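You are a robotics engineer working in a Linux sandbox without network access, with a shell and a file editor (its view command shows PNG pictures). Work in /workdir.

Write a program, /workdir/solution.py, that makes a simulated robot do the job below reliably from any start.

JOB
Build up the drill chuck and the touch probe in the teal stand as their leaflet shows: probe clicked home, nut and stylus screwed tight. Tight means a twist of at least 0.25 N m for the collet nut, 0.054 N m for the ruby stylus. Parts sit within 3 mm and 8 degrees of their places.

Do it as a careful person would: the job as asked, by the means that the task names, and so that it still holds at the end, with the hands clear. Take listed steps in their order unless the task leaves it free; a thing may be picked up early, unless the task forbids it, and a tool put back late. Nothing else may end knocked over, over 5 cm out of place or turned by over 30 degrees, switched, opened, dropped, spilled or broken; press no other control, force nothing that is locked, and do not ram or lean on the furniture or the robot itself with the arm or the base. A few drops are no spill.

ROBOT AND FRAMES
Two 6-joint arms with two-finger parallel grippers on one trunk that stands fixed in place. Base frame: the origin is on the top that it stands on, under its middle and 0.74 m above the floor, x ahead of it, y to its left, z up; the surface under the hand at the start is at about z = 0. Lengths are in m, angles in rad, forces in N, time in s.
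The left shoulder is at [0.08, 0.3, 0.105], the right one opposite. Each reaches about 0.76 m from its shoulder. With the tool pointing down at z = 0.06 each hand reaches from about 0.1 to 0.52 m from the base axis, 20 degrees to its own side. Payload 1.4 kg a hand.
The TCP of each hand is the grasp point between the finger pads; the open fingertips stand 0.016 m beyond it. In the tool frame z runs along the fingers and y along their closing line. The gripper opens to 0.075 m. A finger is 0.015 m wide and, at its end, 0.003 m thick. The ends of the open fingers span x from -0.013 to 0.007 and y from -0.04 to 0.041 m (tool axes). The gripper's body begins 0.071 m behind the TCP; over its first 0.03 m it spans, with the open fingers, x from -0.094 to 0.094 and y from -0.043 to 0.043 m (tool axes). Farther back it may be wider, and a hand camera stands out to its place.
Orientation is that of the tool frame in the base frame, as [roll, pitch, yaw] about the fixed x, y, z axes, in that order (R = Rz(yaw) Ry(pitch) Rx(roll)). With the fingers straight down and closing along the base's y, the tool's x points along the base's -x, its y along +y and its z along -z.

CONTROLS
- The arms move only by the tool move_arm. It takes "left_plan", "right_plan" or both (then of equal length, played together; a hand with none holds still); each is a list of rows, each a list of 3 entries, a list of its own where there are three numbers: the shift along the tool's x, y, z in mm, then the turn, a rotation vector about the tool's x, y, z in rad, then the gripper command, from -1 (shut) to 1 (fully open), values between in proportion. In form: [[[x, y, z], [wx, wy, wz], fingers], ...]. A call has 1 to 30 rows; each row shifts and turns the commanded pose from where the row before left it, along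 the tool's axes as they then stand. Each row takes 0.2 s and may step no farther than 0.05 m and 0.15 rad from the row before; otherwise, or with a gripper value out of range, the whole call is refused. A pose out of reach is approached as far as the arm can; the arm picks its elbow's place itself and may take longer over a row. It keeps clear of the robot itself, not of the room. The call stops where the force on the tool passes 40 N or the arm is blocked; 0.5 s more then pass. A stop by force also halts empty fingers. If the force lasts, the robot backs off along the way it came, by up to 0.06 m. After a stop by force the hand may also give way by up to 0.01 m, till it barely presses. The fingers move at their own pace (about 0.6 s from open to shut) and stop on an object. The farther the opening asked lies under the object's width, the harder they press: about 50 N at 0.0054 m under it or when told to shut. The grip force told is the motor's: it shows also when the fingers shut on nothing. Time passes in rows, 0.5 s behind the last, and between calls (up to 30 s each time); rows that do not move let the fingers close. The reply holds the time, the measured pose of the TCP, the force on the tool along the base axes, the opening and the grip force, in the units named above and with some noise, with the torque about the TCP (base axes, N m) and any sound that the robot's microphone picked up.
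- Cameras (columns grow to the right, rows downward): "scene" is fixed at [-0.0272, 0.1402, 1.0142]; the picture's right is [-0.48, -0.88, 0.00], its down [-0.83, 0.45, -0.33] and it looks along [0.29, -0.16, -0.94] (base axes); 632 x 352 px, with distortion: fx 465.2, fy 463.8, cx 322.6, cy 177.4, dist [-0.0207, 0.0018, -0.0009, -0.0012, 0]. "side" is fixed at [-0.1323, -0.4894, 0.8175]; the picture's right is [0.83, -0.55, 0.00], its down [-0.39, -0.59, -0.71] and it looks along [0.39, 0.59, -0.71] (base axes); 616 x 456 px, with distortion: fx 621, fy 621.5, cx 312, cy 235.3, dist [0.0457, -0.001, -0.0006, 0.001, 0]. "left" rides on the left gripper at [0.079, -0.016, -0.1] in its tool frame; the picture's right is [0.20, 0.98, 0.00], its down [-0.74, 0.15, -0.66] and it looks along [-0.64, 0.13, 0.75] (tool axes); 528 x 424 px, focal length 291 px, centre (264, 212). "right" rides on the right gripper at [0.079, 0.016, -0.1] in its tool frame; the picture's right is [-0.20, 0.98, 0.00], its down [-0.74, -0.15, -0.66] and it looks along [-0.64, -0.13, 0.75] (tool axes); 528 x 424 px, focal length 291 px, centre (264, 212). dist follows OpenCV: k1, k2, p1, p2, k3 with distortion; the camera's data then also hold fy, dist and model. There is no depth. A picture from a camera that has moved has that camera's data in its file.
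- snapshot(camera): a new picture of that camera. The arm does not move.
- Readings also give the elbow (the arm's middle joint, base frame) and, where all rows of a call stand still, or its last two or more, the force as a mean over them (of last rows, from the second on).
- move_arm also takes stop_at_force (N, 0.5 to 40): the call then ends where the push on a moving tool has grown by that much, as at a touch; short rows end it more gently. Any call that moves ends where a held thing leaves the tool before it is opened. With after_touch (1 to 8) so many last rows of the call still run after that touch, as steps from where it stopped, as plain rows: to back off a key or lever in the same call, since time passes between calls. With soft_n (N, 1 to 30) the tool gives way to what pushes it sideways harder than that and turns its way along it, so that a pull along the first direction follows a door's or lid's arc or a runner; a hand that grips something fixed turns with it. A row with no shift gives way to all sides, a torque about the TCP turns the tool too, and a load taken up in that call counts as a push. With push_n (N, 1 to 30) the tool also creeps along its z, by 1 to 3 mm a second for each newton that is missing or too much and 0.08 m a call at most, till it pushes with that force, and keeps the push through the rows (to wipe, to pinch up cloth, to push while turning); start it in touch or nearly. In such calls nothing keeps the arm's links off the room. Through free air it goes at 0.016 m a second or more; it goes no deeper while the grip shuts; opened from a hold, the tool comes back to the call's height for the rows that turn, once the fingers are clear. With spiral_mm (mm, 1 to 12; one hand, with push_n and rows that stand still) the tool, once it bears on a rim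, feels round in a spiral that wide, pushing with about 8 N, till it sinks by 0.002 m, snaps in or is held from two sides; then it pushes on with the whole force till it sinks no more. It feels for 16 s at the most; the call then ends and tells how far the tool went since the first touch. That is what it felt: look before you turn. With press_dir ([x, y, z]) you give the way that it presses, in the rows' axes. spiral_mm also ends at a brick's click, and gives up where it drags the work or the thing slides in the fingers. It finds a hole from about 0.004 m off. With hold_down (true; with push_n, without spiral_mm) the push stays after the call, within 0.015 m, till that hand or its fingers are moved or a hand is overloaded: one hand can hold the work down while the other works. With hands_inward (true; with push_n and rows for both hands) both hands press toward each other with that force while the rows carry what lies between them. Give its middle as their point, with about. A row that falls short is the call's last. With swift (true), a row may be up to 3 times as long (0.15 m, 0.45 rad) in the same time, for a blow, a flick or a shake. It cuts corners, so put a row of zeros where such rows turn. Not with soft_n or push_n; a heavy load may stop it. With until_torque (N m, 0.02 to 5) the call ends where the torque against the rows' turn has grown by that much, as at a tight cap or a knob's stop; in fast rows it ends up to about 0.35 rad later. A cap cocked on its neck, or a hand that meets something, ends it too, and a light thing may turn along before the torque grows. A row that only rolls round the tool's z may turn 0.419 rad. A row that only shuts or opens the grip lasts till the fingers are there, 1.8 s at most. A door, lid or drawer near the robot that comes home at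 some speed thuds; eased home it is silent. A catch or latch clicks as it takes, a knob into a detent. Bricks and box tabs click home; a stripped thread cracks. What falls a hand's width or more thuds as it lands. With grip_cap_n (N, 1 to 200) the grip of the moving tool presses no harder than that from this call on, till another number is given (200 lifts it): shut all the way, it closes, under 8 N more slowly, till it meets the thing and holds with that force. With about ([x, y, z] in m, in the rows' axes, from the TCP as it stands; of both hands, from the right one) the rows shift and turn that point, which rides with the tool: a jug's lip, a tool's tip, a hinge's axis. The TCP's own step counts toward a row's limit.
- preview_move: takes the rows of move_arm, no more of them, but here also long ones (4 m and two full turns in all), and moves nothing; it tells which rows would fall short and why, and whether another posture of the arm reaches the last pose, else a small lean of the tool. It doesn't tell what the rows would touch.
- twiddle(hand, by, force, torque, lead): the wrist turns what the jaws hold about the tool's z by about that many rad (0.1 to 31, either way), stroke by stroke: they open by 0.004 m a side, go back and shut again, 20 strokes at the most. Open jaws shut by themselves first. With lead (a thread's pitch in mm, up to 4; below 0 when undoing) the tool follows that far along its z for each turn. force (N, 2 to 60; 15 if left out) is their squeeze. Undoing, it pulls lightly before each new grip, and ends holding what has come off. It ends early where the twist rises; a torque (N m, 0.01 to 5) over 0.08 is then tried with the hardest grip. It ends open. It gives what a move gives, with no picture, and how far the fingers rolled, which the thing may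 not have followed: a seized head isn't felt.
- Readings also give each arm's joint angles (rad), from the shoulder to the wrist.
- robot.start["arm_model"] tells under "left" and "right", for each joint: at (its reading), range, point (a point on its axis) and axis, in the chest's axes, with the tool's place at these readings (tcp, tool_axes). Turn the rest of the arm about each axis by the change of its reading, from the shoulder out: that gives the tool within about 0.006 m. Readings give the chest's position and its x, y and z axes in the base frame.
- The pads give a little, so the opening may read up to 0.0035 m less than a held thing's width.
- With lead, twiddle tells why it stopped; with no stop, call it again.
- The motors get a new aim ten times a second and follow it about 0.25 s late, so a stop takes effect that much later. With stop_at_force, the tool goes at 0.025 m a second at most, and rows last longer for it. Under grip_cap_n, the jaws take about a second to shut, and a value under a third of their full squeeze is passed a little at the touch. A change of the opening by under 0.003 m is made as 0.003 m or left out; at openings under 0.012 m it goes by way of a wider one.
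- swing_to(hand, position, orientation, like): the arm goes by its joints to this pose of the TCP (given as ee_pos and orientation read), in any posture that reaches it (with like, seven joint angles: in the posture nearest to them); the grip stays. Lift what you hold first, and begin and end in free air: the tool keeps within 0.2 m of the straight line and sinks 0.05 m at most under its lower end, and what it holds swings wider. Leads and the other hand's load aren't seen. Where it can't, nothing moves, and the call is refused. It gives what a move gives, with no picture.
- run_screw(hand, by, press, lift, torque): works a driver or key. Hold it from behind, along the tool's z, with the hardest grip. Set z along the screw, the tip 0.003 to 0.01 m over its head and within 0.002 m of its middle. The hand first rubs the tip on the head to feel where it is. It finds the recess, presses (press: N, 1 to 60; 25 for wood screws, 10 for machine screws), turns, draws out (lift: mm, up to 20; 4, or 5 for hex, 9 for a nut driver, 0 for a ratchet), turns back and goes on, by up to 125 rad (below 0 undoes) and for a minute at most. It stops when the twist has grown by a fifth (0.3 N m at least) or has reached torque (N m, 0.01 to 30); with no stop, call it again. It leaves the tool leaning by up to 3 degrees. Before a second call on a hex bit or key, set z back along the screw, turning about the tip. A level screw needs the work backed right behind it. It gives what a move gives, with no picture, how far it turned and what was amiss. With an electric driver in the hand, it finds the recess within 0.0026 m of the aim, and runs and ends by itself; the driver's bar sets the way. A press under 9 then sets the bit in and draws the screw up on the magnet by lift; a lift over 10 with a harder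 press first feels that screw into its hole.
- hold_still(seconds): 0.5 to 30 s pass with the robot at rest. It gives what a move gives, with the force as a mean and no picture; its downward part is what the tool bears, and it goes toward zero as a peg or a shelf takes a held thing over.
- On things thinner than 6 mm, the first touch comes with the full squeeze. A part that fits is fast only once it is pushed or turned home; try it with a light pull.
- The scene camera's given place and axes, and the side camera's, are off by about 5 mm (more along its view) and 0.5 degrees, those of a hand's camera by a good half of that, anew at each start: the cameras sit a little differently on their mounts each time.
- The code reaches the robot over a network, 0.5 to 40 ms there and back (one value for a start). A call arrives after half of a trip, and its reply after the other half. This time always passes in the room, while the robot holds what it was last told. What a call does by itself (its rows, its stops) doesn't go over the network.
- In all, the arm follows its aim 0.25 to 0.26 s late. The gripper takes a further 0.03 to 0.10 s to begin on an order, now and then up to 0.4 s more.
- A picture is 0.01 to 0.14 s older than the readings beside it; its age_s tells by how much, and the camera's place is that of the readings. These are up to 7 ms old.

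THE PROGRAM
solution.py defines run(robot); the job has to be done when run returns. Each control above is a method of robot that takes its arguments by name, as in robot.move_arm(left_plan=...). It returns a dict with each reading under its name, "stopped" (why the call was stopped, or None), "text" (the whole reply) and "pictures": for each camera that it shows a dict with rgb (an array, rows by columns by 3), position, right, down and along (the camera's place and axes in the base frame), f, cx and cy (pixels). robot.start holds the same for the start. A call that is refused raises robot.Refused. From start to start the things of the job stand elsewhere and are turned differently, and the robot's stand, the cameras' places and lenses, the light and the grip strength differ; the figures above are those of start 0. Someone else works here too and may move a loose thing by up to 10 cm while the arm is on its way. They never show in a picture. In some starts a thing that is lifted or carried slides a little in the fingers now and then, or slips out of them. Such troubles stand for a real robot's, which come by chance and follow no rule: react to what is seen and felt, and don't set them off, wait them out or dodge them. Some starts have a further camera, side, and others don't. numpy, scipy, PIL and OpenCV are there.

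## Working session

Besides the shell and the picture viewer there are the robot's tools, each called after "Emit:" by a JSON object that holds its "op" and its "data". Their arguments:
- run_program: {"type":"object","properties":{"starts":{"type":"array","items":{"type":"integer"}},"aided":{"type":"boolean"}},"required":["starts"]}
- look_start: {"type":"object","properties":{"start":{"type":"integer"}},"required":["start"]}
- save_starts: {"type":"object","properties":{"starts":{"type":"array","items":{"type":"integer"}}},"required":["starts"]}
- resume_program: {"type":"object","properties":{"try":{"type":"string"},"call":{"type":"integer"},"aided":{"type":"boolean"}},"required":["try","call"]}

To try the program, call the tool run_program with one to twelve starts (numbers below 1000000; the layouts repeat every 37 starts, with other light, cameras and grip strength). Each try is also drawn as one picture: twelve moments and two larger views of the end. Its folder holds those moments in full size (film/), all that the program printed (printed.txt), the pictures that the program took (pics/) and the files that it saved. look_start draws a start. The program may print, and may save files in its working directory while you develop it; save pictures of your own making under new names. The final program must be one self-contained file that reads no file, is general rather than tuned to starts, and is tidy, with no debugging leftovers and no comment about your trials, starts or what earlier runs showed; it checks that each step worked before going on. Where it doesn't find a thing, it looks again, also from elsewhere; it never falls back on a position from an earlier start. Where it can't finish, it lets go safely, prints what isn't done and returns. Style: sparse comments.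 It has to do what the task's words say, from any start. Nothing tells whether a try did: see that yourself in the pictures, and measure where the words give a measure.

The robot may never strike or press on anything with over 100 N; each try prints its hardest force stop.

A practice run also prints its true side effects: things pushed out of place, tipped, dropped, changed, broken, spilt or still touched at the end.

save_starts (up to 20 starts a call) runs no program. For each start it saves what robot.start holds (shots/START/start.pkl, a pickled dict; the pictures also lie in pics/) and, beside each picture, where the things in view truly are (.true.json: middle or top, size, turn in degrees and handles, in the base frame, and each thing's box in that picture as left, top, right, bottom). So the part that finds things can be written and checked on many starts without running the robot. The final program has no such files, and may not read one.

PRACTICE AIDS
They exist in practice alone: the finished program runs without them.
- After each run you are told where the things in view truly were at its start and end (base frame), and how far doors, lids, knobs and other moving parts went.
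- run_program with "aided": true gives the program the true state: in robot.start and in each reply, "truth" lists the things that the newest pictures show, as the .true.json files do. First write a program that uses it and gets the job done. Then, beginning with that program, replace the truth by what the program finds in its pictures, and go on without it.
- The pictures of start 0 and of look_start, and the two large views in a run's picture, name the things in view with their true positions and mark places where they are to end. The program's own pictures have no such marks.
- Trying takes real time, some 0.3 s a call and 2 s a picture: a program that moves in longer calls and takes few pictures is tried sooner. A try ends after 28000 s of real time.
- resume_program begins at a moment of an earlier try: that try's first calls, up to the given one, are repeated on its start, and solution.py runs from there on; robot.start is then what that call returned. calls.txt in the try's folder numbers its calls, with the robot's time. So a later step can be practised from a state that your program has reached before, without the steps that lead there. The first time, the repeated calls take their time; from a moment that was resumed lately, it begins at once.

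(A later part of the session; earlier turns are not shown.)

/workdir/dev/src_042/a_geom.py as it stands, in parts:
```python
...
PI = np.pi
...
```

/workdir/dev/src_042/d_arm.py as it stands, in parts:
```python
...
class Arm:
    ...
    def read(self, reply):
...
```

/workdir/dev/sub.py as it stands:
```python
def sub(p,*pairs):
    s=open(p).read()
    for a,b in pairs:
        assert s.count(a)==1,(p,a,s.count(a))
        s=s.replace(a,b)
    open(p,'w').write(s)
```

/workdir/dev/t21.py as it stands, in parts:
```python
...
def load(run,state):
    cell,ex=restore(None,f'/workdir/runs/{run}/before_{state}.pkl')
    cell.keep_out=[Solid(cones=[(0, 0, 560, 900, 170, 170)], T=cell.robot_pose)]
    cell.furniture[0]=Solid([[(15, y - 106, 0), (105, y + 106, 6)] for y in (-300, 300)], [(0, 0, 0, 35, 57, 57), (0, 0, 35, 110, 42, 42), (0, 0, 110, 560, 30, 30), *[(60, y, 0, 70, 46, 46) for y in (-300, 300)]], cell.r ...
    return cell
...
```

```bash
cd /workdir && python - <<'E'
import pickle,numpy as np,glob,re
L=pickle.load(open('runs/043_start120/log.pkl','rb'))
last=None
for i,(n,k,r) in enumerate(L):
    if i<690: continue
    t={x['name']:x for x in r.get('truth') or []}
    s=tuple((nm[:6],t[nm]['yaw'],t[nm]['tilt'],t[nm]['centre'][2]) for nm in ('touch probe','ruby stylus','probe shank') if nm in t)
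    if s and s!=last: print(i,n,r.get('clock'),s);last=s
print(t.get('ruby stylus'))
E
ls runs/043_start120/*.jpg | tail -8; ls runs/043_start120/pics | tail -8
```

```text
690 move_arm 1001.0 (('touch ', -75.0, 120, 0.053), ('ruby s', -90.0, 0, 0.047), ('probe ', 91.0, 0, 0.064))
691 move_arm 1007.7 (('touch ', 62.0, 100, 0.164), ('ruby s', -90.0, 0, 0.047), ('probe ', 91.0, 0, 0.064))
692 move_arm 1011.5 (('touch ', 109.0, 89, 0.061), ('ruby s', -90.0, 0, 0.047), ('probe ', 91.0, 0, 0.064))
696 move_arm 1013.9 (('touch ', 107.0, 90, 0.049), ('ruby s', -90.0, 0, 0.047), ('probe ', 91.0, 0, 0.064))
697 move_arm 1015.0 (('touch ', 106.0, 90, 0.038), ('ruby s', -90.0, 0, 0.047), ('probe ', 91.0, 0, 0.064))
698 move_arm 1016.0 (('touch ', 106.0, 91, 0.032), ('ruby s', -90.0, 0, 0.047), ('probe ', 91.0, 0, 0.064))
699 move_arm 1016.7 (('touch ', 106.0, 91, 0.027), ('ruby s', -90.0, 0, 0.047), ('probe ', 91.0, 0, 0.064))
700 move_arm 1017.4 (('touch ', 105.0, 91, 0.025), ('ruby s', -90.0, 0, 0.047), ('probe ', 91.0, 0, 0.064))
701 move_arm 1018.2 (('touch ', 105.0, 91, 0.022), ('ruby s', -90.0, 0, 0.047), ('probe ', 91.0, 0, 0.064))
702 move_arm 1018.9 (('touch ', 106.0, 90, 0.02), ('ruby s', -90.0, 0, 0.047), ('probe ', 91.0, 0, 0.064))
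703 move_arm 1019.6 (('touch ', 107.0, 90, 0.02), ('ruby s', -90.0, 0, 0.047), ('probe ', 91.0, 0, 0.064))
732 move_arm 1063.5 (('touch ', 107.0, 90, 0.039), ('ruby s', -90.0, 0, 0.047), ('probe ', 91.0, 0, 0.064))
733 move_arm 1064.8 (('touch ', 107.0, 90, 0.069), ('ruby s', -90.0, 0, 0.047), ('probe ', 91.0, 0, 0.064))
736 move_arm 1075.1 (('touch ', 126.0, 0, 0.152), ('ruby s', -90.0, 0, 0.047), ('probe ', 91.0, 0, 0.064))
737 move_arm 1075.8 (('touch ', 126.0, 1, 0.152), ('ruby s', -90.0, 0, 0.047), ('probe ', 91.0, 0, 0.064))
738 move_arm 1076.5 (('touch ', 126.0, 1, 0.156), ('ruby s', -90.0, 0, 0.047), ('probe ', 91.0, 0, 0.064))
744 move_arm 1089.9 (('touch ', 126.0, 1, 0.157), ('ruby s', -90.0, 0, 0.047), ('probe ', 91.0, 0, 0.064))
747 move_arm 1092.8 (('touch ', 126.0, 1, 0.156), ('ruby s', -90.0, 0, 0.047), ('probe ', 91.0, 0, 0.064))
748 move_arm 1093.6 (('touch ', 126.0, 0, 0.149), ('ruby s', -90.0, 0, 0.047), ('probe ', 91.0, 0, 0.064))
749 move_arm 1094.3 (('touch ', 126.0, 0, 0.15), ('ruby s', -90.0, 0, 0.047), ('probe ', 91.0, 0, 0.064))
750 move_arm 1095.0 (('touch ', 126.0, 0, 0.148), ('ruby s', -90.0, 0, 0.047), ('probe ', 91.0, 0, 0.064))
752 move_arm 1096.5 (('touch ', 126.0, 0, 0.147), ('ruby s', -90.0, 0, 0.047), ('probe ', 91.0, 0, 0.064))
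753 move_arm 1097.2 (('touch ', 126.0, 0, 0.145), ('ruby s', -90.0, 0, 0.047), ('probe ', 91.0, 0, 0.064))
754 move_arm 1097.9 (('touch ', 126.0, 0, 0.146), ('ruby s', -90.0, 0, 0.047), ('probe ', 91.0, 0, 0.064))
761 move_arm 1102.5 (('touch ', 126.0, 0, 0.149), ('ruby s', -90.0, 0, 0.047), ('probe ', 91.0, 0, 0.064))
762 move_arm 1103.2 (('touch ', 126.0, 1, 0.147), ('ruby s', -90.0, 0, 0.047), ('probe ', 91.0, 0, 0.064))
763 move_arm 1104.0 (('touch ', 126.0, 1, 0.148), ('ruby s', -90.0, 0, 0.047), ('probe ', 91.0, 0, 0.064))
764 move_arm 1104.7 (('touch ', 126.0, 0, 0.148), ('ruby s', -90.0, 0, 0.047), ('probe ', 91.0, 0, 0.064))
765 move_arm 1105.4 (('touch ', 126.0, 1, 0.147), ('ruby s', -90.0, 0, 0.047), ('probe ', 91.0, 0, 0.064))
766 move_arm 1106.3 (('touch ', 126.0, 0, 0.145), ('ruby s', -90.0, 0, 0.047), ('probe ', 91.0, 0, 0.064))
768 move_arm 1107.8 (('touch ', 126.0, 0, 0.148), ('ruby s', -90.0, 0, 0.047), ('probe ', 91.0, 0, 0.064))
769 move_arm 1108.5 (('touch ', 126.0, 1, 0.147), ('ruby s', -90.0, 0, 0.047), ('probe ', 91.0, 0, 0.064))
770 move_arm 1109.2 (('touch ', 126.0, 0, 0.144), ('ruby s', -90.0, 0, 0.047), ('probe ', 91.0, 0, 0.064))
771 move_arm 1110.0 (('touch ', 126.0, 0, 0.143), ('ruby s', -90.0, 0, 0.047), ('probe ', 91.0, 0, 0.064))
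772 move_arm 1110.7 (('touch ', 126.0, 1, 0.143), ('ruby s', -90.0, 0, 0.047), ('probe ', 91.0, 0, 0.064))
773 move_arm 1111.4 (('touch ', 126.0, 0, 0.142), ('ruby s', -90.0, 0, 0.047), ('probe ', 91.0, 0, 0.064))
774 move_arm 1117.3 (('touch ', 126.0, 0, 0.136), ('ruby s', -90.0, 0, 0.047), ('probe ', 91.0, 0, 0.064))
805 move_arm 1159.6 (('touch ', 126.0, 0, 0.135), ('ruby s', -90.0, 0, 0.047), ('probe ', 91.0, 0, 0.064))
806 move_arm 1160.7 (('touch ', 126.0, 1, 0.132), ('ruby s', -90.0, 0, 0.047), ('probe ', 91.0, 0, 0.064))
827 move_arm 1184.7 (('touch ', 126.0, 1, 0.132), ('ruby s', -89.0, 0, 0.047), ('probe ', 91.0, 0, 0.064))
828 move_arm 1185.7 (('touch ', 126.0, 1, 0.132), ('ruby s', -89.0, 0, 0.051), ('probe ', 91.0, 0, 0.064))
829 move_arm 1186.6 (('touch ', 126.0, 1, 0.132), ('ruby s', -90.0, 0, 0.069), ('probe ', 91.0, 0, 0.064))
830 move_arm 1187.9 (('touch ', 126.0, 1, 0.132), ('ruby s', -90.0, 0, 0.095), ('probe ', 91.0, 0, 0.064))
833 move_arm 1194.1 (('touch ', 126.0, 1, 0.132), ('ruby s', -49.0, 1, 0.203), ('probe ', 91.0, 0, 0.064))
834 move_arm 1194.8 (('touch ', 126.0, 1, 0.132), ('ruby s', -49.0, 0, 0.205), ('probe ', 91.0, 0, 0.064))
844 move_arm 1215.0 (('touch ', 126.0, 1, 0.132), ('ruby s', -49.0, 0, 0.199), ('probe ', 91.0, 0, 0.064))
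845 move_arm 1215.7 (('touch ', 126.0, 1, 0.132), ('ruby s', -50.0, 1, 0.199), ('probe ', 91.0, 0, 0.064))
846 move_arm 1216.4 (('touch ', 126.0, 1, 0.132), ('ruby s', -50.0, 1, 0.196), ('probe ', 91.0, 0, 0.064))
848 move_arm 1218.0 (('touch ', 126.0, 1, 0.132), ('ruby s', -50.0, 0, 0.196), ('probe ', 91.0, 0, 0.064))
849 move_arm 1218.8 (('touch ', 126.0, 1, 0.132), ('ruby s', -49.0, 1, 0.195), ('probe ', 91.0, 0, 0.064))
850 move_arm 1219.6 (('touch ', 126.0, 1, 0.132), ('ruby s', -50.0, 1, 0.196), ('probe ', 91.0, 0, 0.064))
851 move_arm 1220.3 (('touch ', 126.0, 1, 0.132), ('ruby s', -50.0, 1, 0.195), ('probe ', 91.0, 0, 0.064))
853 move_arm 1221.7 (('touch ', 126.0, 1, 0.132), ('ruby s', -50.0, 0, 0.196), ('probe ', 91.0, 0, 0.064))
857 move_arm 1224.7 (('touch ', 126.0, 1, 0.132), ('ruby s', -49.0, 1, 0.196), ('probe ', 91.0, 0, 0.064))
858 move_arm 1225.4 (('touch ', 126.0, 1, 0.132), ('ruby s', -49.0, 1, 0.195), ('probe ', 91.0, 0, 0.064))
861 move_arm 1227.8 (('touch ', 126.0, 1, 0.132), ('ruby s', -50.0, 1, 0.194), ('probe ', 91.0, 0, 0.064))
862 move_arm 1228.5 (('touch ', 126.0, 1, 0.132), ('ruby s', -49.0, 1, 0.194), ('probe ', 91.0, 0, 0.064))
864 move_arm 1230.0 (('touch ', 126.0, 1, 0.132), ('ruby s', -49.0, 1, 0.196), ('probe ', 91.0, 0, 0.064))
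865 move_arm 1230.7 (('touch ', 126.0, 1, 0.132), ('ruby s', -49.0, 1, 0.193), ('probe ', 91.0, 0, 0.064))
866 move_arm 1231.5 (('touch ', 126.0, 1, 0.132), ('ruby s', -49.0, 1, 0.191), ('probe ', 91.0, 0, 0.064))
870 move_arm 1239.4 (('touch ', 126.0, 0, 0.132), ('ruby s', -49.0, 0, 0.189), ('probe ', 90.0, 0, 0.064))
899 move_arm 1285.8 (('touch ', 126.0, 0, 0.132), ('ruby s', -138.0, 0, 0.189), ('probe ', 90.0, 0, 0.064))
905 move_arm 1294.0 (('touch ', 126.0, 0, 0.132), ('ruby s', -137.0, 0, 0.189), ('probe ', 90.0, 0, 0.064))
907 move_arm 1300.1 (('touch ', 126.0, 0, 0.132), ('ruby s', 135.0, 0, 0.188), ('probe ', 90.0, 0, 0.064))
914 move_arm 1314.1 (('touch ', 125.0, 0, 0.132), ('ruby s', 44.0, 0, 0.188), ('probe ', 90.0, 0, 0.064))
916 move_arm 1315.5 (('touch ', 126.0, 0, 0.132), ('ruby s', 44.0, 0, 0.188), ('probe ', 90.0, 0, 0.064))
919 move_arm 1321.4 (('touch ', 126.0, 0, 0.132), ('ruby s', 45.0, 0, 0.188), ('probe ', 90.0, 0, 0.064))
920 move_arm 1322.1 (('touch ', 126.0, 0, 0.132), ('ruby s', 45.0, 0, 0.188), ('probe ', 91.0, 0, 0.064))
921 move_arm 1327.5 (('touch ', 126.0, 0, 0.132), ('ruby s', -46.0, 0, 0.188), ('probe ', 90.0, 0, 0.064))
929 move_arm 1337.2 (('touch ', 125.0, 0, 0.132), ('ruby s', -45.0, 0, 0.188), ('probe ', 90.0, 0, 0.064))
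931 move_arm 1343.2 (('touch ', 125.0, 0, 0.132), ('ruby s', -136.0, 0, 0.188), ('probe ', 90.0, 0, 0.064))
939 move_arm 1357.0 (('touch ', 125.0, 0, 0.132), ('ruby s', 135.0, 0, 0.188), ('probe ', 90.0, 0, 0.064))
947 move_arm 1371.8 (('touch ', 125.0, 0, 0.132), ('ruby s', 44.0, 0, 0.188), ('probe ', 90.0, 0, 0.064))
956 move_arm 1387.2 (('touch ', 125.0, 0, 0.132), ('ruby s', -46.0, 0, 0.187), ('probe ', 90.0, 0, 0.064))
964 move_arm 1401.4 (('touch ', 125.0, 0, 0.132), ('ruby s', -136.0, 0, 0.187), ('probe ', 90.0, 0, 0.064))
969 move_arm 1408.8 (('touch ', 125.0, 0, 0.132), ('ruby s', -135.0, 0, 0.187), ('probe ', 90.0, 0, 0.064))
971 move_arm 1415.2 (('touch ', 125.0, 0, 0.132), ('ruby s', 134.0, 0, 0.187), ('probe ', 90.0, 0, 0.064))
973 move_arm 1417.1 (('touch ', 125.0, 0, 0.132), ('ruby s', 135.0, 0, 0.187), ('probe ', 90.0, 0, 0.064))
979 move_arm 1430.6 (('touch ', 125.0, 0, 0.132), ('ruby s', 45.0, 0, 0.187), ('probe ', 90.0, 0, 0.064))
987 move_arm 1445.2 (('touch ', 124.0, 0, 0.132), ('ruby s', -34.0, 0, 0.187), ('probe ', 90.0, 0, 0.064))
988 move_arm 1445.9 (('touch ', 124.0, 0, 0.132), ('ruby s', -33.0, 0, 0.187), ('probe ', 90.0, 0, 0.064))
1008 move_arm 1464.6 (('touch ', 125.0, 0, 0.132), ('ruby s', -33.0, 0, 0.187), ('probe ', 90.0, 0, 0.064))
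1010 move_arm 1466.0 (('touch ', 124.0, 0, 0.132), ('ruby s', -34.0, 0, 0.187), ('probe ', 89.0, 0, 0.064))
1011 move_arm 1466.8 (('touch ', 124.0, 0, 0.132), ('ruby s', -35.0, 0, 0.187), ('probe ', 89.0, 0, 0.064))
1012 move_arm 1467.5 (('touch ', 124.0, 0, 0.132), ('ruby s', -36.0, 0, 0.187), ('probe ', 89.0, 0, 0.064))
1013 move_arm 1468.2 (('touch ', 124.0, 0, 0.132), ('ruby s', -38.0, 0, 0.187), ('probe ', 89.0, 0, 0.064))
1014 move_arm 1469.0 (('touch ', 124.0, 0, 0.132), ('ruby s', -39.0, 0, 0.187), ('probe ', 89.0, 0, 0.064))
1015 move_arm 1469.7 (('touch ', 123.0, 0, 0.132), ('ruby s', -41.0, 0, 0.187), ('probe ', 88.0, 0, 0.064))
1016 move_arm 1470.4 (('touch ', 123.0, 0, 0.132), ('ruby s', -43.0, 0, 0.187), ('probe ', 88.0, 0, 0.064))
1017 move_arm 1471.2 (('touch ', 123.0, 0, 0.132), ('ruby s', -45.0, 0, 0.187), ('probe ', 88.0, 0, 0.064))
1018 move_arm 1472.1 (('touch ', 123.0, 0, 0.132), ('ruby s', -47.0, 0, 0.187), ('probe ', 88.0, 0, 0.064))
1019 move_arm 1472.8 (('touch ', 123.0, 0, 0.132), ('ruby s', -49.0, 0, 0.187), ('probe ', 88.0, 0, 0.064))
{'name': 'ruby stylus', 'centre': [0.257, -0.077, 0.187], 'size': [0.014, 0.014, 0.065], 'yaw': -49.0, 'tilt': 0, 'foot_top_z': [0.154, 0.219]}
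runs/043_start120/077_sight_stylus2.jpg
runs/043_start120/078_sight_stylus0.jpg
runs/043_start120/079_sight_stylus1.jpg
runs/043_start120/080_sight_stylus0.jpg
runs/043_start120/081_sight_stylus1.jpg
runs/043_start120/082_stand_stylus0.jpg
runs/043_start120/083_stand_stylus1.jpg
runs/043_start120/084_stand_stylus0.jpg
929_left.json
929_left.png
934_left.json
934_left.png
935_right.json
935_right.png
942_right.json
942_right.png
```

```bash
cd /workdir && cat src/j_build.py && cat dev/t35.py
```

```text
# ---------------------------------------------------------------- putting a part on its seat

# Parts with a short spigot, which would topple if they were let go on the rim, and the push that seats it.
SPIGOT_PUSH = {"probe": 9, "stylus": 3}


def sight_in(cell, arm, host, views, shift, turn):
    """Measures the load, and what is to take it, in placed pictures."""
    part, rise = arm.load, 0
    if host:
        thought = host.T
        share = refit(cell, host, views, spread_in(host.T, 0.0004, 0.004))
        say('  host', round(share, 2), mm(gap(thought, host.T)))  #D
        if share < 0.5:
            host.T = thought
        rise = host.T[2, 3] - thought[2, 3]
        host.T = pose(-rise * Z) @ host.T
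    thought = part.T
    share = refit(cell, part, views, spread_in(part.T, shift, turn))
    say('  sight', len(views), round(share, 2), mm(gap(thought, part.T))); check(cell, cell.robot.truth, [part.name])  #D
    for i, v in enumerate(views): keep(v, 'sight_%s%d' % (part.name, i), cell, [part] + [host] * bool(host))  #D
    if share > 0.5:
        arm.load_pose = inv(arm.tool) @ pose(-rise * Z) @ part.T
    part.T = arm.tool @ arm.load_pose
    return share > 0.5


def push_at(arm, T, force):
    """The wrench at the TCP that pushes straight down at the place T."""
    return np.r_[-force * Z, np.cross(T[:3, 3] - arm.tool[:3, 3], -force * Z)]


def wiggle(arm, seat, force):
    """Pushes the load down while its aim spirals out and in again, so that a spigot on the rim finds the bore."""
    arm.relax()
    arm.push = push_at(arm, arm.load.T, force)
    centre = seat.at(arm.load.T[2, 3])[:3, 3] - arm.load.T[:3, 3]
    a = np.linspace(0, 6 * PI, 26)[:, None]
    arm.through(pose(centre + 0.004 * np.sin(a / 6) * (np.cos(a) * X + np.sin(a) * Y)) @ arm.tool)
    say('  wiggled', mm(arm.load.T[:3, 3] - seat.at(0)[:3, 3]), arm.force)  #D
    arm.relax()


def draw_out(cell, arm, seat):
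    """Lifts the load clear of its seat, or lets go of it if it sticks there."""
    part, aim = arm.load, arm.load.T[2, 3]
    arm.relax()
    arm.bearing = 1.0
    while part.T[2, 3] < seat.mouth + 0.004:
        aim += 0.008
        if aim > part.T[2, 3] + 0.03 or not arm.reaches(pose(0.008 * Z) @ arm.tool):
            let_go(cell, arm)
            raise Trouble(f"the {part.name} sticks in its seat")
        arm.shift(0.008 * Z, 0.03)


def insert(cell, arm):
    """Brings the load over its seat and lowers it in, while the other hand's camera watches."""
    part, watcher = arm.load, cell.other(arm)
    seat = Seat(cell, part)

    def hover(above, within):
        arm.settle(seat.at(seat.mouth + above, roll) @ inv(arm.load_pose), within)

    def sight_again(shift, turn):
        sight_in(cell, arm, seat.host, [view for view in (cell.look(arm), cell.look(watcher, 0)) if view.placed], shift, turn)

    room = seat.room(arm, inv(arm.load_pose), arm.grasp.opening)
    away = np.abs(arm.solve(seat.at(seat.mouth, ROLLS) @ inv(arm.load_pose), roughly=True) - arm.q).max(1)
    for i in np.argsort(0.0004 * np.nan_to_num(away, nan=9) - spread_out(room, 3))[:4]:
        roll = ROLLS[i]
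        if room[i] > -0.002 and cell.travel(arm, arm.solve(seat.at(seat.mouth + HOVER, roll) @ inv(arm.load_pose)), 0.7):
            break
    else:
        raise Trouble(f"there is no way to the {part.name}'s seat")
    for _ in range(4):
        hover(HOVER, 0.002)
        views = [view for view in [check_hold(cell, arm)] if view.placed]
        heights = np.r_[part.z[0] + np.array([0.002 - HOVER, 0.002, 0.02]), [part.mark] * (part.name == "stylus")]
        spots = carry(part.T, grid([-0.005, 0.005], [-0.005, 0.005], heights))
        for _ in range(2):
            views += filter(None, [cell.observe(watcher, spots, views, without=(part, seat.host))])
        if not sight_in(cell, arm, seat.host, views, 0.0025, 0.04) and not sight_in(cell, arm, seat.host, views, 0.005, 0.12):
            continue
        hover(0.006, 0.001)
        hover(0.003, 0.0005)
        sight_again(0.0008, 0.01)
        hover(0.002, 0.0004)
        st(arm, '  hover', seat.at(seat.mouth + 0.002, roll) @ inv(arm.load_pose))  #D
        lower(arm, seat.at(seat.release, roll), seat.snug, [seat.mouth, seat.snug, seat.release], 0.004 if seat.host else 0.011)
        say('  height', mm(part.T[2, 3]))  #D
        if part.name in SPIGOT_PUSH or seat.host and part.T[2, 3] > seat.inside:
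            wiggle(arm, seat, SPIGOT_PUSH.get(part.name, 3))
        if part.name in SPIGOT_PUSH:
            sight_again(0.0015, 0.025)
            say('  height', mm(part.T[:3, 3] - seat.at(0)[:3, 3]))  #D
        if seat.home - 0.002 < part.T[2, 3] < seat.inside:
            return
        draw_out(cell, arm, seat)
    raise Trouble(f"the {part.name} doesn't go in")


def standing_height(cell, part):
    """Looks how high a part stands on its seat."""
    seat, views = Seat(cell, part), []
    top = seat.at(seat.home + part.z[-1])
    spots = carry(top, grid([-1, 1], [-1, 1], [0]) * (part.r[-1] + 0.002))
    for look in range(3):
        for arm in cell.arms:
            view = cell.observe(arm, spots, views, without=(part,)) if look else cell.look(arm, 0.5 * (not views))
            views += [view] if view and view.placed else []
        fits = []
        for height in (seat.home, seat.release + 0.004):
            part.T = seat.at(height)
            fits.append((refit(cell, part, views, spread_in(part.T, [0.0006, 0.0006, 0.003], 0.015)), part.T))
        share, part.T = max(fits, key=lambda fit: fit[0])
        say('  standing', len(views), [(round(s, 2), mm(T[2, 3])) for s, T in fits], mm(part.T[:3, 3]), mm(part.T[:2, 2])); check(cell, cell.robot.truth, [part.name])  #D
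        for i, v in enumerate(views): keep(v, 'stand_%s%d' % (part.name, i), cell, [part])  #D
        if share > 0.55:
            return part.T[2, 3]
    raise Trouble(f"the {part.name} isn't on its seat")


# ---------------------------------------------------------------- turning a part on its seat

TURN_GRIPS = {"chuck": (40, 8, 31.5, 10), "shank": (29, 10, 40, 10), "nut": (11, 8, 41, 10), "stylus": (8, 12, 14, 10),
              "probe": (24, 6, 40, 10)}


class Turner:
    """Takes a part that stands on its seat between the fingers, and turns it clockwise stroke by stroke."""

    def __init__(self, cell, part):
        self.part, self.seat, options = part, Seat(cell, part), []
        self.height, self.roll = part.T[2, 3], 0.0
        for arm in cell.arms:
            for lean in np.radians([0, 10, 18, 26, 34, 42, 50]):
                grasp = Grasp(arm, TURN_GRIPS[part.name], lean)
                T = self.seat.at(self.height, ROLLS) @ grasp.hold
                poses = np.array([T, pose(-0.003 * Z) @ T, T @ pose(-0.04 * Z)])
                free = np.tile(room_along(cell, arm, poses, grasp.opening, (part,)) > 0.0005, 2)
                spans = (np.array([np.argmin(free[i:]) for i in range(len(ROLLS))]) - 1) * (ROLLS[1] - ROLLS[0])
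                grasp.hold = spin(Z, ROLLS[spans.argmax()] + spans.max() / 2) @ grasp.hold
                options.append((min(spans.max(), 2.6), grasp))
        for arm in cell.arms:
            rest(cell, arm)
        for self.span, self.grasp in sorted(options, key=lambda option: 1.5 * option[1].lean - option[0])[:6]:
            self.arm = arm = self.grasp.arm
            arm.grip(self.grasp.opening)
            if self.span > 0.4 and cell.travel(arm, arm.solve(self.at(0.0) @ pose(-0.04 * Z))):
                break
        else:
            raise Trouble(f"the hands can't get at the {part.name}")
        say('  turner', arm.name, 'lean', np.degrees(self.grasp.lean).round(), 'span', np.degrees(self.span).round())  #D
        arm.grasp = self.grasp
        cell.look(arm)
        for back in (0.02, 0.008, 0):
            arm.move(self.at(0.0) @ pose(-back * Z), 0.04)
            arm.settle(self.at(0.0) @ pose(-back * Z), 0.0012, 3)

    def at(self, roll):
        return self.seat.at(self.height, roll) @ self.grasp.hold

    def swing(self, roll):
        self.arm.through(self.at(np.linspace(self.roll, roll, int(abs(roll - self.roll) / 0.11) + 2)[1:]))
        self.arm.settle(self.at(roll), 0.0008, 4)
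        self.roll = roll

    def grip(self, squeeze, stroke):
        """Swings the open fingers back for a stroke of this size and closes them."""
        self.swing(min(stroke, self.span) / 2)
        self.arm.grip(0, grip_cap_n=squeeze)
        if not -0.004 < self.arm.opening - self.grasp.width < 0.003:
            raise Trouble(f"the fingers missed the {self.part.name}")
        self.arm.relax()

    def turn(self, angle, push=0.0, **options):
        """Turns on, as far as the span goes, and pushes down meanwhile. Returns how far, and why it stopped if it did."""
        arm, axis, start = self.arm, self.seat.at(self.height), self.arm.tool
        angle = min(angle, self.roll + self.span / 2)
        arm.push = push_at(arm, axis, push)
        aims = axis @ spin(Z, np.linspace(0, -angle, int(angle / 0.09) + 2)[1:]) @ inv(axis) @ arm.frames(arm.aim)[-1]
        q = arm.solve(aims)
        stopped = arm.follow(q[slack(q) > -0.02], **options) if slack(q[0]) > -0.02 else None
        turned = -gap(start, arm.tool)[5]
        self.roll -= turned if stopped else angle
        return turned, stopped

    def torque(self):
        lever = self.arm.tool[:3, 3] - self.seat.at(self.height)[:3, 3]
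        return self.arm.torque[2] + np.cross(lever, self.arm.force)[2]

    def strain(self, most):
        """Turns on in small steps, until the torque is that high. Returns the torques felt."""
        readings = [0]
        while len(readings) < 11 and readings[-1] < most:
            self.turn(0.04)
            readings.append(self.torque())
        for _ in range(3):
            self.seat.cell.ask("hold_still", seconds=0.5)
            readings.append(self.torque())
        say('      strain', np.round(readings, 2), mm(self.arm.opening))  #D
        return readings[1:]

    def twist(self, squeeze, most):
        """The twist that the part takes: what a short stroke needs beyond the same stroke with open fingers."""
        self.swing(0.2)
        friction = np.median(self.strain(most))
        self.grip(squeeze, 0.4)
        twist = np.convolve(self.strain(most), np.ones(4) / 4, "valid").max() - friction
        self.release()
        return twist

    def release(self):
        self.arm.relax()
        self.arm.grip(self.grasp.opening)

    def leave(self):
        self.swing(0.0)
        back_off(self.seat.cell, self.arm)


def turn_onto_keys(cell, part):
    """Turns a holder that stands on the socket's keys until its slots drop over them."""
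    turner, turned, sunk = Turner(cell, part), 0, False
    while turned < 2.2 * PI and not sunk:
        turner.grip(20, turner.span)
        start = turner.arm.tool[2, 3]
        while turner.roll > 0.02 - turner.span / 2 and not sunk:
            turned += max(turner.turn(0.45, 9)[0], 0.1)
            sunk = turner.arm.tool[2, 3] < start - 0.0065
            say('    keys', np.degrees(turned).round(), mm(turner.arm.tool[2, 3] - start), np.round(turner.torque(), 2))  #D
        turner.release()
    turner.leave()


def click_home(cell, part):
    """Pushes a part down harder and harder, until its catch is heard."""
    turner = Turner(cell, part)
    turner.grip(200, 0)
    arm = turner.arm
    for force in range(4, 35, 3):
        arm.push = push_at(arm, part.T, force)
        stopped = arm.follow([arm.aim] * 3)
        say('   press', force, mm(arm.tool[:3, 3]), arm.force, stopped, cell.heard)  #D
        if stopped or "snap" in cell.heard:
            break
    turner.release()
    turner.leave()
    if "snap" in cell.heard:
        print(f"The {part.name} clicked.")


# For each thread: pitch, squeeze and push of the fingers, the twist that counts as tight here, and the one not to go beyond.
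THREADS = {"nut": (0.0015, 42, 2, 0.38, 0.6), "stylus": (0.0007, 22, 1, 0.08, 0.3)}
THREAD_TURNS = 3.25 * 2 * PI


def screw_tight(cell, part):
    turner, (pitch, squeeze, push, tight, most) = Turner(cell, part), THREADS[part.name]
    twist, enough = 0, max(THREAD_TURNS, part.turned) + 3 * PI
    while twist < tight and part.turned < enough:
        stroke = max(THREAD_TURNS + 0.1 - part.turned, 0.8)
        turner.grip(squeeze, stroke)
        angle, stopped = turner.turn(stroke, push, until_torque=0.7 * most)
        say('   stroke', np.degrees(part.turned + angle).round(), stopped, np.round(turner.torque(), 2), mm(turner.arm.opening), turner.arm.force)  #D
        turner.release()
        part.turned += max(angle, 0.5)
        turner.height = max(turner.seat.home, turner.height - pitch * angle / 2 / PI)
        if stopped or part.turned > THREAD_TURNS:
            twist = turner.twist(squeeze, most)
            say('   twist', twist.round(3), cell.heard); cell.picture(turner.arm.name); check(cell, cell.robot.truth, [part.name, 'probe', 'chuck'])  #D
    turner.leave()
    if twist < tight:
        raise Trouble(f"the {part.name} doesn't get tight")
    print(f"The {part.name} holds a twist of {twist:.2f} N m.")
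import re,glob,sys
for f in sorted(sum((glob.glob('/workdir/runs/%s_start*/dev.txt'%r) for r in sys.argv[1:]),[])):
    t=open(f).read();out=[f.split('/')[-2]]
    for part,host in (('nut','chuck'),('stylus','probe')):
        i=t.find('===== '+part)
        if i<0: continue
        j=t.find('=====',i+10);j=len(t) if j<0 else j
        s=t[i:j];k=s.rfind('  turner')
        if k<0: continue
        yaw=lambda n,txt:[float(m) for m in re.findall(r'    %s true \[.*?\] \d+ (-?[\d.]+)'%n,txt)]
        try:
            a=yaw(part,t[:i+k])[-1];b=yaw(part,s[k:])[-1];h0=yaw(host,t[:i+k])[-1];h1=yaw(host,s[k:])[-1]
        except IndexError: continue
        w=lambda x:(x+180)%360-180
        st=re.findall(r'stroke ([\d.]+) (None|stopped)',s[k:]);tw=re.findall(r'twist ([\d.-]+)',s[k:])
        out.append('| %s rel %4d host %4d last %s %s twist %s'%(part,w(a-b-(h0-h1)),w(h0-h1),st[-1][0],st[-1][1][:4],','.join(tw)))
    print(*out)
```

```bash
cd /workdir && cat src/k_job.py && cat build.sh && ls runs | tail -20
```

```text
# ---------------------------------------------------------------- the job

def finish(cell, part):
    """Makes a part that stands on its seat fast there, and sees that it is home."""
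    home = Seat(cell, part).home
    height = standing_height(cell, part)
    if part.name in ("chuck", "shank") and height > home + 0.004:
        turn_onto_keys(cell, part)
    elif part.name == "probe" and "snap" not in cell.heard:
        click_home(cell, part)
    elif part.name in THREADS:
        screw_tight(cell, part)
    elif height < home + 0.003:
        part.T = frame([*part.T[:2, 3], home], Z)
        return
    if standing_height(cell, part) > home + (0.0015 if part.name == "probe" and "snap" not in cell.heard else 0.003):
        raise Trouble(f"the {part.name} isn't home")
    part.T = frame([*part.T[:2, 3], home], Z)


def free_hands(cell):
    """Puts down what a hand holds, and takes the open hands out from among the things."""
    for arm in cell.arms:
        arm.push = np.zeros(6)
        if part := arm.load:
            seat = Seat(cell, part)
            if norm(part.T[:2, 3] - seat.at(0)[:2, 3]) < 0.01 and part.T[2, 3] < seat.mouth + HOVER:
                draw_out(cell, arm, seat)
            if not put_down(cell, arm, *resting_places(cell, part)):
                lower(arm, pose(-part.T[2, 3] * Z) @ part.T, 0, [0.03])
                let_go(cell, arm)
        elif arm.grasp and cell.clearance(arm, arm.q) < 0.02:
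            let_go(cell, arm)


def build_in(cell, part):
    if not Seat(cell, part).holds_part():
        arm = fetch(cell, part)
        cell.heard, part.turned = "", 0.0
        insert(cell, arm)
        let_go(cell, arm)
    finish(cell, part)


def persist(cell, step, part, attempts):
    """Tries a step until it works, and looks anew after each trouble. Returns the last trouble if it never works."""
    for attempt in range(attempts):
        cell.whim = 0.002 * attempt
        try:
            if attempt or any(arm.load for arm in cell.arms):
                free_hands(cell)
            handled, cell.handled = cell.handled, None
            if attempt and handled not in (None, part):
                search(cell, handled)
            if attempt or part.T is None:
                search(cell, part)
            return step(cell, part)
        except (Trouble, ValueError, cell.robot.Refused) as trouble:
            say('TROUBLE', part.name, cell.robot.last['clock'], trouble, '' if isinstance(trouble, Trouble) else traceback.format_exc())  #D
            print(f"Trouble with the {part.name}: {trouble}.")
            reason = trouble
    return reason


def get_to_know(cell):
    views = find_place(cell)
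    for counts in ((7, 7), (3, 3)):
        views = views + survey(cell, counts)
        fit_leaflets(cell, views)
        for part in map(cell.parts.get, SEEK_ORDER):
            if part.T is None:
                locate(cell, part, views, first=known_places(cell, part), propped=False)
        if all(part.T is not None for part in cell.loose):
            break
    cell.floor = 0
    check(cell, cell.robot.truth)  #D


def run(robot):
    cell = Cell(robot)
    try:
        get_to_know(cell)
        dump(cell, 'before_rescue')  #D
        for part in cell.loose[1:]:
            if part.T is not None:
                persist(cell, rescue, part, 3)
        while cell.loose:
            say('=====', cell.loose[0].name, robot.last['clock'], len(robot.log) - 1, round(time.time() - T0)); dump(cell, 'before_' + cell.loose[0].name)  #D
            if trouble := persist(cell, build_in, cell.loose[0], 8):
                raise trouble
            print(f"The {cell.loose.pop(0).name} is built in.")
    except (Trouble, ValueError, robot.Refused) as trouble:
        print(f"Stopped because {trouble}. Not built in: {', '.join(part.name for part in cell.loose)}.")
    try:
        free_hands(cell)
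        for arm in cell.arms:
            rest(cell, arm)
    except (Trouble, ValueError, robot.Refused) as trouble:
        print(f"The hands are not clear: {trouble}.")
#!/bin/bash
cd /workdir
if [ -n "$1" ]; then cat src/[a-z]_*.py dev/harness.py dev/$1.py > solution.py; else cat src/[a-z]_*.py | grep -v '#D$' > solution.py; fi
python -m py_compile solution.py && wc -l solution.py
040_start69
040_start71
040_start73
041_start62
042_start101
042_start106
042_start77
042_start79
042_start82
042_start95
042_start98
042_start99
043_start120
043_start121
043_start122
043_start123
043_start124
043_start125
043_start126
043_start77
```

```bash
cd /workdir && python dev/t35.py 038 039 040 043; grep -n "THREAD_TURNS\|THREADS" src/*.py; grep -E "stroke|twist|strain" runs/043_start120/dev.txt | tail -22
```

```text
038_start12 | nut rel   19 host    2 last 1099.0 stop twist 0.563 | stylus rel    0 host   84 last 1175.0 None twist 0.141
038_start18
038_start22 | nut rel   17 host    0 last 1094.0 stop twist 0.451 | stylus rel    1 host   62 last 1175.0 None twist 0.146
038_start23
038_start24 | nut rel   20 host    0 last 1097.0 stop twist 0.602 | stylus rel    0 host    5 last 1175.0 None twist 0.119
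038_start25
038_start3
038_start5
039_start0 | nut rel   19 host   -1 last 1098.0 stop twist 0.534 | stylus rel    1 host   71 last 1175.0 None twist 0.154
039_start23 | nut rel   18 host    3 last 1107.0 stop twist 0.398 | stylus rel    0 host   32 last 1175.0 None twist 0.14
039_start25 | nut rel   17 host    1 last 1101.0 stop twist 0.444 | stylus rel    1 host   68 last 1175.0 None twist 0.135
039_start26 | nut rel   24 host    0 last 1099.0 stop twist 0.599 | stylus rel    0 host   89 last 1175.0 None twist 0.184
039_start27 | nut rel   20 host    0 last 1098.0 stop twist 0.554 | stylus rel   15 host   78 last 1175.0 None twist 0.173
039_start31 | nut rel   20 host    0 last 1140.0 stop twist 0.339,0.36,0.515 | stylus rel    1 host    8 last 1175.0 None twist 0.134
039_start5 | nut rel   17 host    0 last 1107.0 stop twist 0.488 | stylus rel    0 host  103 last 1214.0 None twist 0.141
039_start8 | nut rel   20 host    3 last 1103.0 stop twist 0.563 | stylus rel   -1 host   34 last 1175.0 None twist 0.139
040_start38 | nut rel   19 host    0 last 1106.0 stop twist 0.513 | stylus rel    1 host   75 last 1175.0 None twist 0.153
040_start39 | nut rel   18 host    0 last 1094.0 stop twist 0.498 | stylus rel    0 host  112 last 1175.0 None twist 0.135
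040_start40 | nut rel   18 host    0 last 1108.0 stop twist 0.425 | stylus rel    1 host   38 last 1175.0 None twist 0.121
040_start41
040_start43 | nut rel   18 host    0 last 1102.0 stop twist 0.551 | stylus rel    1 host   87 last 1175.0 None twist 0.138
040_start55 | nut rel   20 host    1 last 1102.0 stop twist 0.508 | stylus rel   -2 host   22 last 1175.0 None twist 0.134
040_start62
040_start64 | nut rel   21 host    0 last 1102.0 stop twist 0.527 | stylus rel    1 host   76 last 1174.0 None twist 0.115
040_start66 | nut rel   17 host    1 last 1097.0 stop twist 0.524 | stylus rel    0 host   61 last 1264.0 None twist -0.008,0.054,0.125
040_start69 | nut rel   18 host    0 last 1098.0 stop twist 0.471 | stylus rel    0 host   73 last 1175.0 None twist 0.145
040_start71 | nut rel   22 host    0 last 1102.0 stop twist 0.561 | stylus rel   -1 host   32 last 1175.0 None twist 0.168
040_start73 | nut rel   19 host    1 last 1108.0 stop twist 0.576 | stylus rel    0 host   25 last 1175.0 None twist 0.123
043_start120 | nut rel   16 host    0 last 1105.0 stop twist 0.383 | stylus rel   -3 host    3 last 1175.0 None twist 0.089
043_start121 | nut rel   17 host    0 last 1096.0 stop twist 0.493 | stylus rel    0 host   95 last 1175.0 None twist 0.183
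043_start122 | nut rel   20 host    0 last 1102.0 stop twist 0.536 | stylus rel    0 host   70 last 1175.0 None twist 0.147
043_start123 | nut rel   19 host    0 last 1095.0 stop twist 0.562 | stylus rel   -1 host   72 last 1175.0 None twist 0.126
043_start124 | nut rel   19 host    0 last 1113.0 stop twist 0.484 | stylus rel   -1 host   40 last 1175.0 None twist 0.14
043_start125 | nut rel   18 host    0 last 1096.0 stop twist 0.494 | stylus rel    0 host   71 last 1175.0 None twist 0.18
043_start126 | nut rel   17 host    0 last 1107.0 stop twist 0.454 | stylus rel    0 host   28 last 1175.0 None twist 0.142
043_start77 | nut rel   21 host    0 last 1095.0 stop twist 0.617 | stylus rel   -1 host   85 last 1175.0 None twist 0.167
src/j_build.py:257:THREADS = {"nut": (0.0015, 42, 2, 0.38, 0.6), "stylus": (0.0007, 22, 1, 0.08, 0.3)}
src/j_build.py:258:THREAD_TURNS = 3.25 * 2 * PI
src/j_build.py:262:    turner, (pitch, squeeze, push, tight, most) = Turner(cell, part), THREADS[part.name]
src/j_build.py:263:    twist, enough = 0, max(THREAD_TURNS, part.turned) + 3 * PI
src/j_build.py:265:        stroke = max(THREAD_TURNS + 0.1 - part.turned, 0.8)
src/j_build.py:272:        if stopped or part.turned > THREAD_TURNS:
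src/k_job.py:13:    elif part.name in THREADS:
   stroke 779.0 None 0.11 41.0 [-4.   3.8  0.2]
   stroke 908.0 None 0.11 41.0 [-2.3  1.7 -0.5]
   stroke 1038.0 None 0.17 40.3 [-4.3  5.1 -0.1]
   stroke 1105.0 stopped in row 15 (left hand): the torque grew by the amount asked; the commanded pose is now the measured one -0.02 40.3 [-0.1  0.3  0. ]
      strain [ 0.    0.03  0.06  0.06  0.07  0.1   0.12  0.03  0.06  0.1   0.06 -0.01  0.01  0.02] 51.1
      strain [0.   0.15 0.29 0.25 0.2  0.18 0.08 0.24 0.68 0.39 0.39 0.31] 40.3
   twist 0.383 
   stroke 100.0 None 0.07 13.3 [-0.6 -2.6 -0.2]
   stroke 200.0 None 0.13 13.3 [-1.9 -4.9 -0.3]
   stroke 299.0 None 0.04 13.3 [-0.1 -1.6  0.3]
   stroke 399.0 None 0.09 13.3 [-0.1 -2.9  0.7]
   stroke 499.0 None 0.07 13.3 [-1.3 -2.  -0.1]
   stroke 598.0 None 0.09 13.3 [0.8 0.7 1.2]
   stroke 698.0 None 0.06 13.3 [2.9 1.5 3. ]
   stroke 798.0 None 0.12 13.3 [ 0.  -2.5 -0.3]
   stroke 897.0 None 0.1 13.7 [-2.6 -4.1  0.5]
   stroke 997.0 None 0.06 13.3 [ 0.1 -0.9  0.7]
   stroke 1097.0 None 0.05 13.3 [2.3 1.4 3.2]
   stroke 1175.0 None 0.13 13.3 [ 0.  -1.7 -0.5]
      strain [ 0.    0.03  0.05  0.05  0.1   0.04  0.04  0.07  0.07  0.06  0.03  0.01  0.02 -0.01] 24.5
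      strain [0.   0.05 0.13 0.13 0.13 0.1  0.13 0.13 0.12 0.13 0.14 0.09 0.1  0.15] 13.3
   twist 0.089 
```

```bash
cd /workdir && python - <<'EOF'
exec(open('dev/sub.py').read())
sub('src/j_build.py',
('''# For each thread: pitch, squeeze and push of the fingers, the twist that counts as tight here, and the one not to go beyond.
THREADS = {"nut": (0.0015, 42, 2, 0.38, 0.6), "stylus": (0.0007, 22, 1, 0.08, 0.3)}
THREAD_TURNS = 3.25 * 2 * PI
''','''# For each thread: its pitch, the fingers' turn that runs it down in spite of slip, their squeeze and push,
# the twist that counts as tight here, and the one not to go beyond.
THREADS = {"nut": (0.0015, 6.5 * PI, 42, 2, 0.38, 0.6), "stylus": (0.0007, 7.6 * PI, 24, 1, 0.08, 0.3)}
'''),
('''(pitch, squeeze, push, tight, most) = Turner''','''(pitch, full, squeeze, push, tight, most) = Turner'''),
('max(THREAD_TURNS, part.turned)','max(full, part.turned)'),
('max(THREAD_TURNS + 0.1 - part.turned','max(full + 0.1 - part.turned'),
('part.turned > THREAD_TURNS','part.turned > full'))
EOF
./build.sh x0; tail -25 src/j_build.py; grep -n "===== stylus" -A40 runs/043_start120/dev.txt | cut -c1-200 | head -70
```

```text
2270 solution.py


# For each thread: its pitch, the fingers' turn that runs it down in spite of slip, their squeeze and push,
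# the twist that counts as tight here, and the one not to go beyond.
THREADS = {"nut": (0.0015, 6.5 * PI, 42, 2, 0.38, 0.6), "stylus": (0.0007, 7.6 * PI, 24, 1, 0.08, 0.3)}


def screw_tight(cell, part):
    turner, (pitch, full, squeeze, push, tight, most) = Turner(cell, part), THREADS[part.name]
    twist, enough = 0, max(full, part.turned) + 3 * PI
    while twist < tight and part.turned < enough:
        stroke = max(full + 0.1 - part.turned, 0.8)
        turner.grip(squeeze, stroke)
        angle, stopped = turner.turn(stroke, push, until_torque=0.7 * most)
        say('   stroke', np.degrees(part.turned + angle).round(), stopped, np.round(turner.torque(), 2), mm(turner.arm.opening), turner.arm.force)  #D
        turner.release()
        part.turned += max(angle, 0.5)
        turner.height = max(turner.seat.home, turner.height - pitch * angle / 2 / PI)
        if stopped or part.turned > full:
            twist = turner.twist(squeeze, most)
            say('   twist', twist.round(3), cell.heard); cell.picture(turner.arm.name); check(cell, cell.robot.truth, [part.name, 'probe', 'chuck'])  #D
    turner.leave()
    if twist < tight:
        raise Trouble(f"the {part.name} doesn't get tight")
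    print(f"The {part.name} holds a twist of {twist:.2f} N m.")
296:===== stylus 1168.0 815 1374
297-state before_stylus clock 1168.0
298-  take stylus right at 8.0 lean -35.0 room 4.8 True 0.72 [ 0.   0.1 -0.2  0.3 -0.3  0. ]
299-  at tcp [   1.6 -208.    40.3] miss [-0.6  0.5 -0.1 -0.9  4.5  2.2] lag [ 1.   7.1 -5.9  3.4 -1.  -4.9] [0.3 0.7 0.3] F [-0.6  0.5  0.3] open 25.9
300-  shut tcp [   1.6 -208.9   39.8] miss [-0.6  1.4  0.4 -0.   3.3  1.3] lag [ 3.8  9.1 -9.7  6.4 -1.1 -9.5] [0.3 1.6 0.8] F [-0.1  0.5 -0.4] open 13.0
301-  hold stylus True 0.78 [-1.1  0.4  0.3 -3.5  3.7 -0. ]
302-  hold stylus True 0.86 [ -0.1  -0.3   0.2 -10.7   2.3  -0. ]
303-  host 0.86 [ 0.1 -0.4  0.1 -1.3  2.4 -0. ]
304-  sight 3 0.75 [-0.1  0.4 -0.2  2.2  0.6 -0. ]
305-    stylus true [ -1.  -44.5 205. ] 0 -49.0 mine-true (array([0.2, 0. , 0.6]), 0)
306-  host 0.86 [-0.2 -0.   0.2  1.  -0.1 -0. ]
307-  sight 2 0.84 [ 0.1 -0.4 -0.1 -6.3 -3.  -0. ]
308-    stylus true [  1.  -48.5 196. ] 0 -50.0 mine-true (array([0.4, 0.1, 0.6]), 1)
309-  hover tcp [ -2.6 -44.9 190.3] miss [-0.5 -1.5 -1.8 -3.3  2.  -0.6] lag [-0.3 -4.8  1.6 -0.8  0.8 -3.2] [-0.2 -0.7  0.6] F [1.  3.5 3.1] open 13.0
310-     low [0.1 0.2 4.8] [-0.5 -0.4] 0 [-0.7  3.   1.1]
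311-     low [0.3 0.1 3.5] [-1.6 -0.6] 1.5 [-1.2  0.7  1. ]
312-     low [ 0.3 -0.1  3.1] [-3.7 -6.7] 3.9 [-0.8  0.4  2.6]
313-     low [ 1.1 -0.3  2.9] [-11.9  -6.8] 6.5 [-1.9  1.1  3.9]
314-  height 164.9
315-  wiggled [ -0.1  -0.8 162.6] [1.  0.4 4.6]
316-  host 0.87 [-0.3 -0.2  0.1  0.9  0.3 -0. ]
317-  sight 2 0.88 [ -0.3  -0.6   0.1 -16.5  11.7  -0.3]
318-    stylus true [  0.  -47.5 189. ] 0 -49.0 mine-true (array([-0.2, -0.6,  0.5]), 1)
319-  height [ -0.1  -1.4 162.9]
320-  standing 2 [(np.float64(0.76), np.float64(162.2)), (np.float64(0.78), np.float64(163.3))] [ -0.3 -47.3 163.3] [ 3.3 -6.6]
321-    stylus true [  0.  -47.5 189. ] 0 -49.0 mine-true (array([-0.2,  0.1,  0.8]), 0)
322-  turner right lean 26.0 span 100.0
323-   stroke 100.0 None 0.07 13.3 [-0.6 -2.6 -0.2]
324-   stroke 200.0 None 0.13 13.3 [-1.9 -4.9 -0.3]
325-   stroke 299.0 None 0.04 13.3 [-0.1 -1.6  0.3]
326-   stroke 399.0 None 0.09 13.3 [-0.1 -2.9  0.7]
327-   stroke 499.0 None 0.07 13.3 [-1.3 -2.  -0.1]
328-   stroke 598.0 None 0.09 13.3 [0.8 0.7 1.2]
329-   stroke 698.0 None 0.06 13.3 [2.9 1.5 3. ]
330-   stroke 798.0 None 0.12 13.3 [ 0.  -2.5 -0.3]
331-   stroke 897.0 None 0.1 13.7 [-2.6 -4.1  0.5]
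332-   stroke 997.0 None 0.06 13.3 [ 0.1 -0.9  0.7]
333-   stroke 1097.0 None 0.05 13.3 [2.3 1.4 3.2]
334-   stroke 1175.0 None 0.13 13.3 [ 0.  -1.7 -0.5]
335-      strain [ 0.    0.03  0.05  0.05  0.1   0.04  0.04  0.07  0.07  0.06  0.03  0.01  0.02 -0.01] 24.5
336-      strain [0.   0.05 0.13 0.13 0.13 0.1  0.13 0.13 0.12 0.13 0.14 0.09 0.1  0.15] 13.3
```

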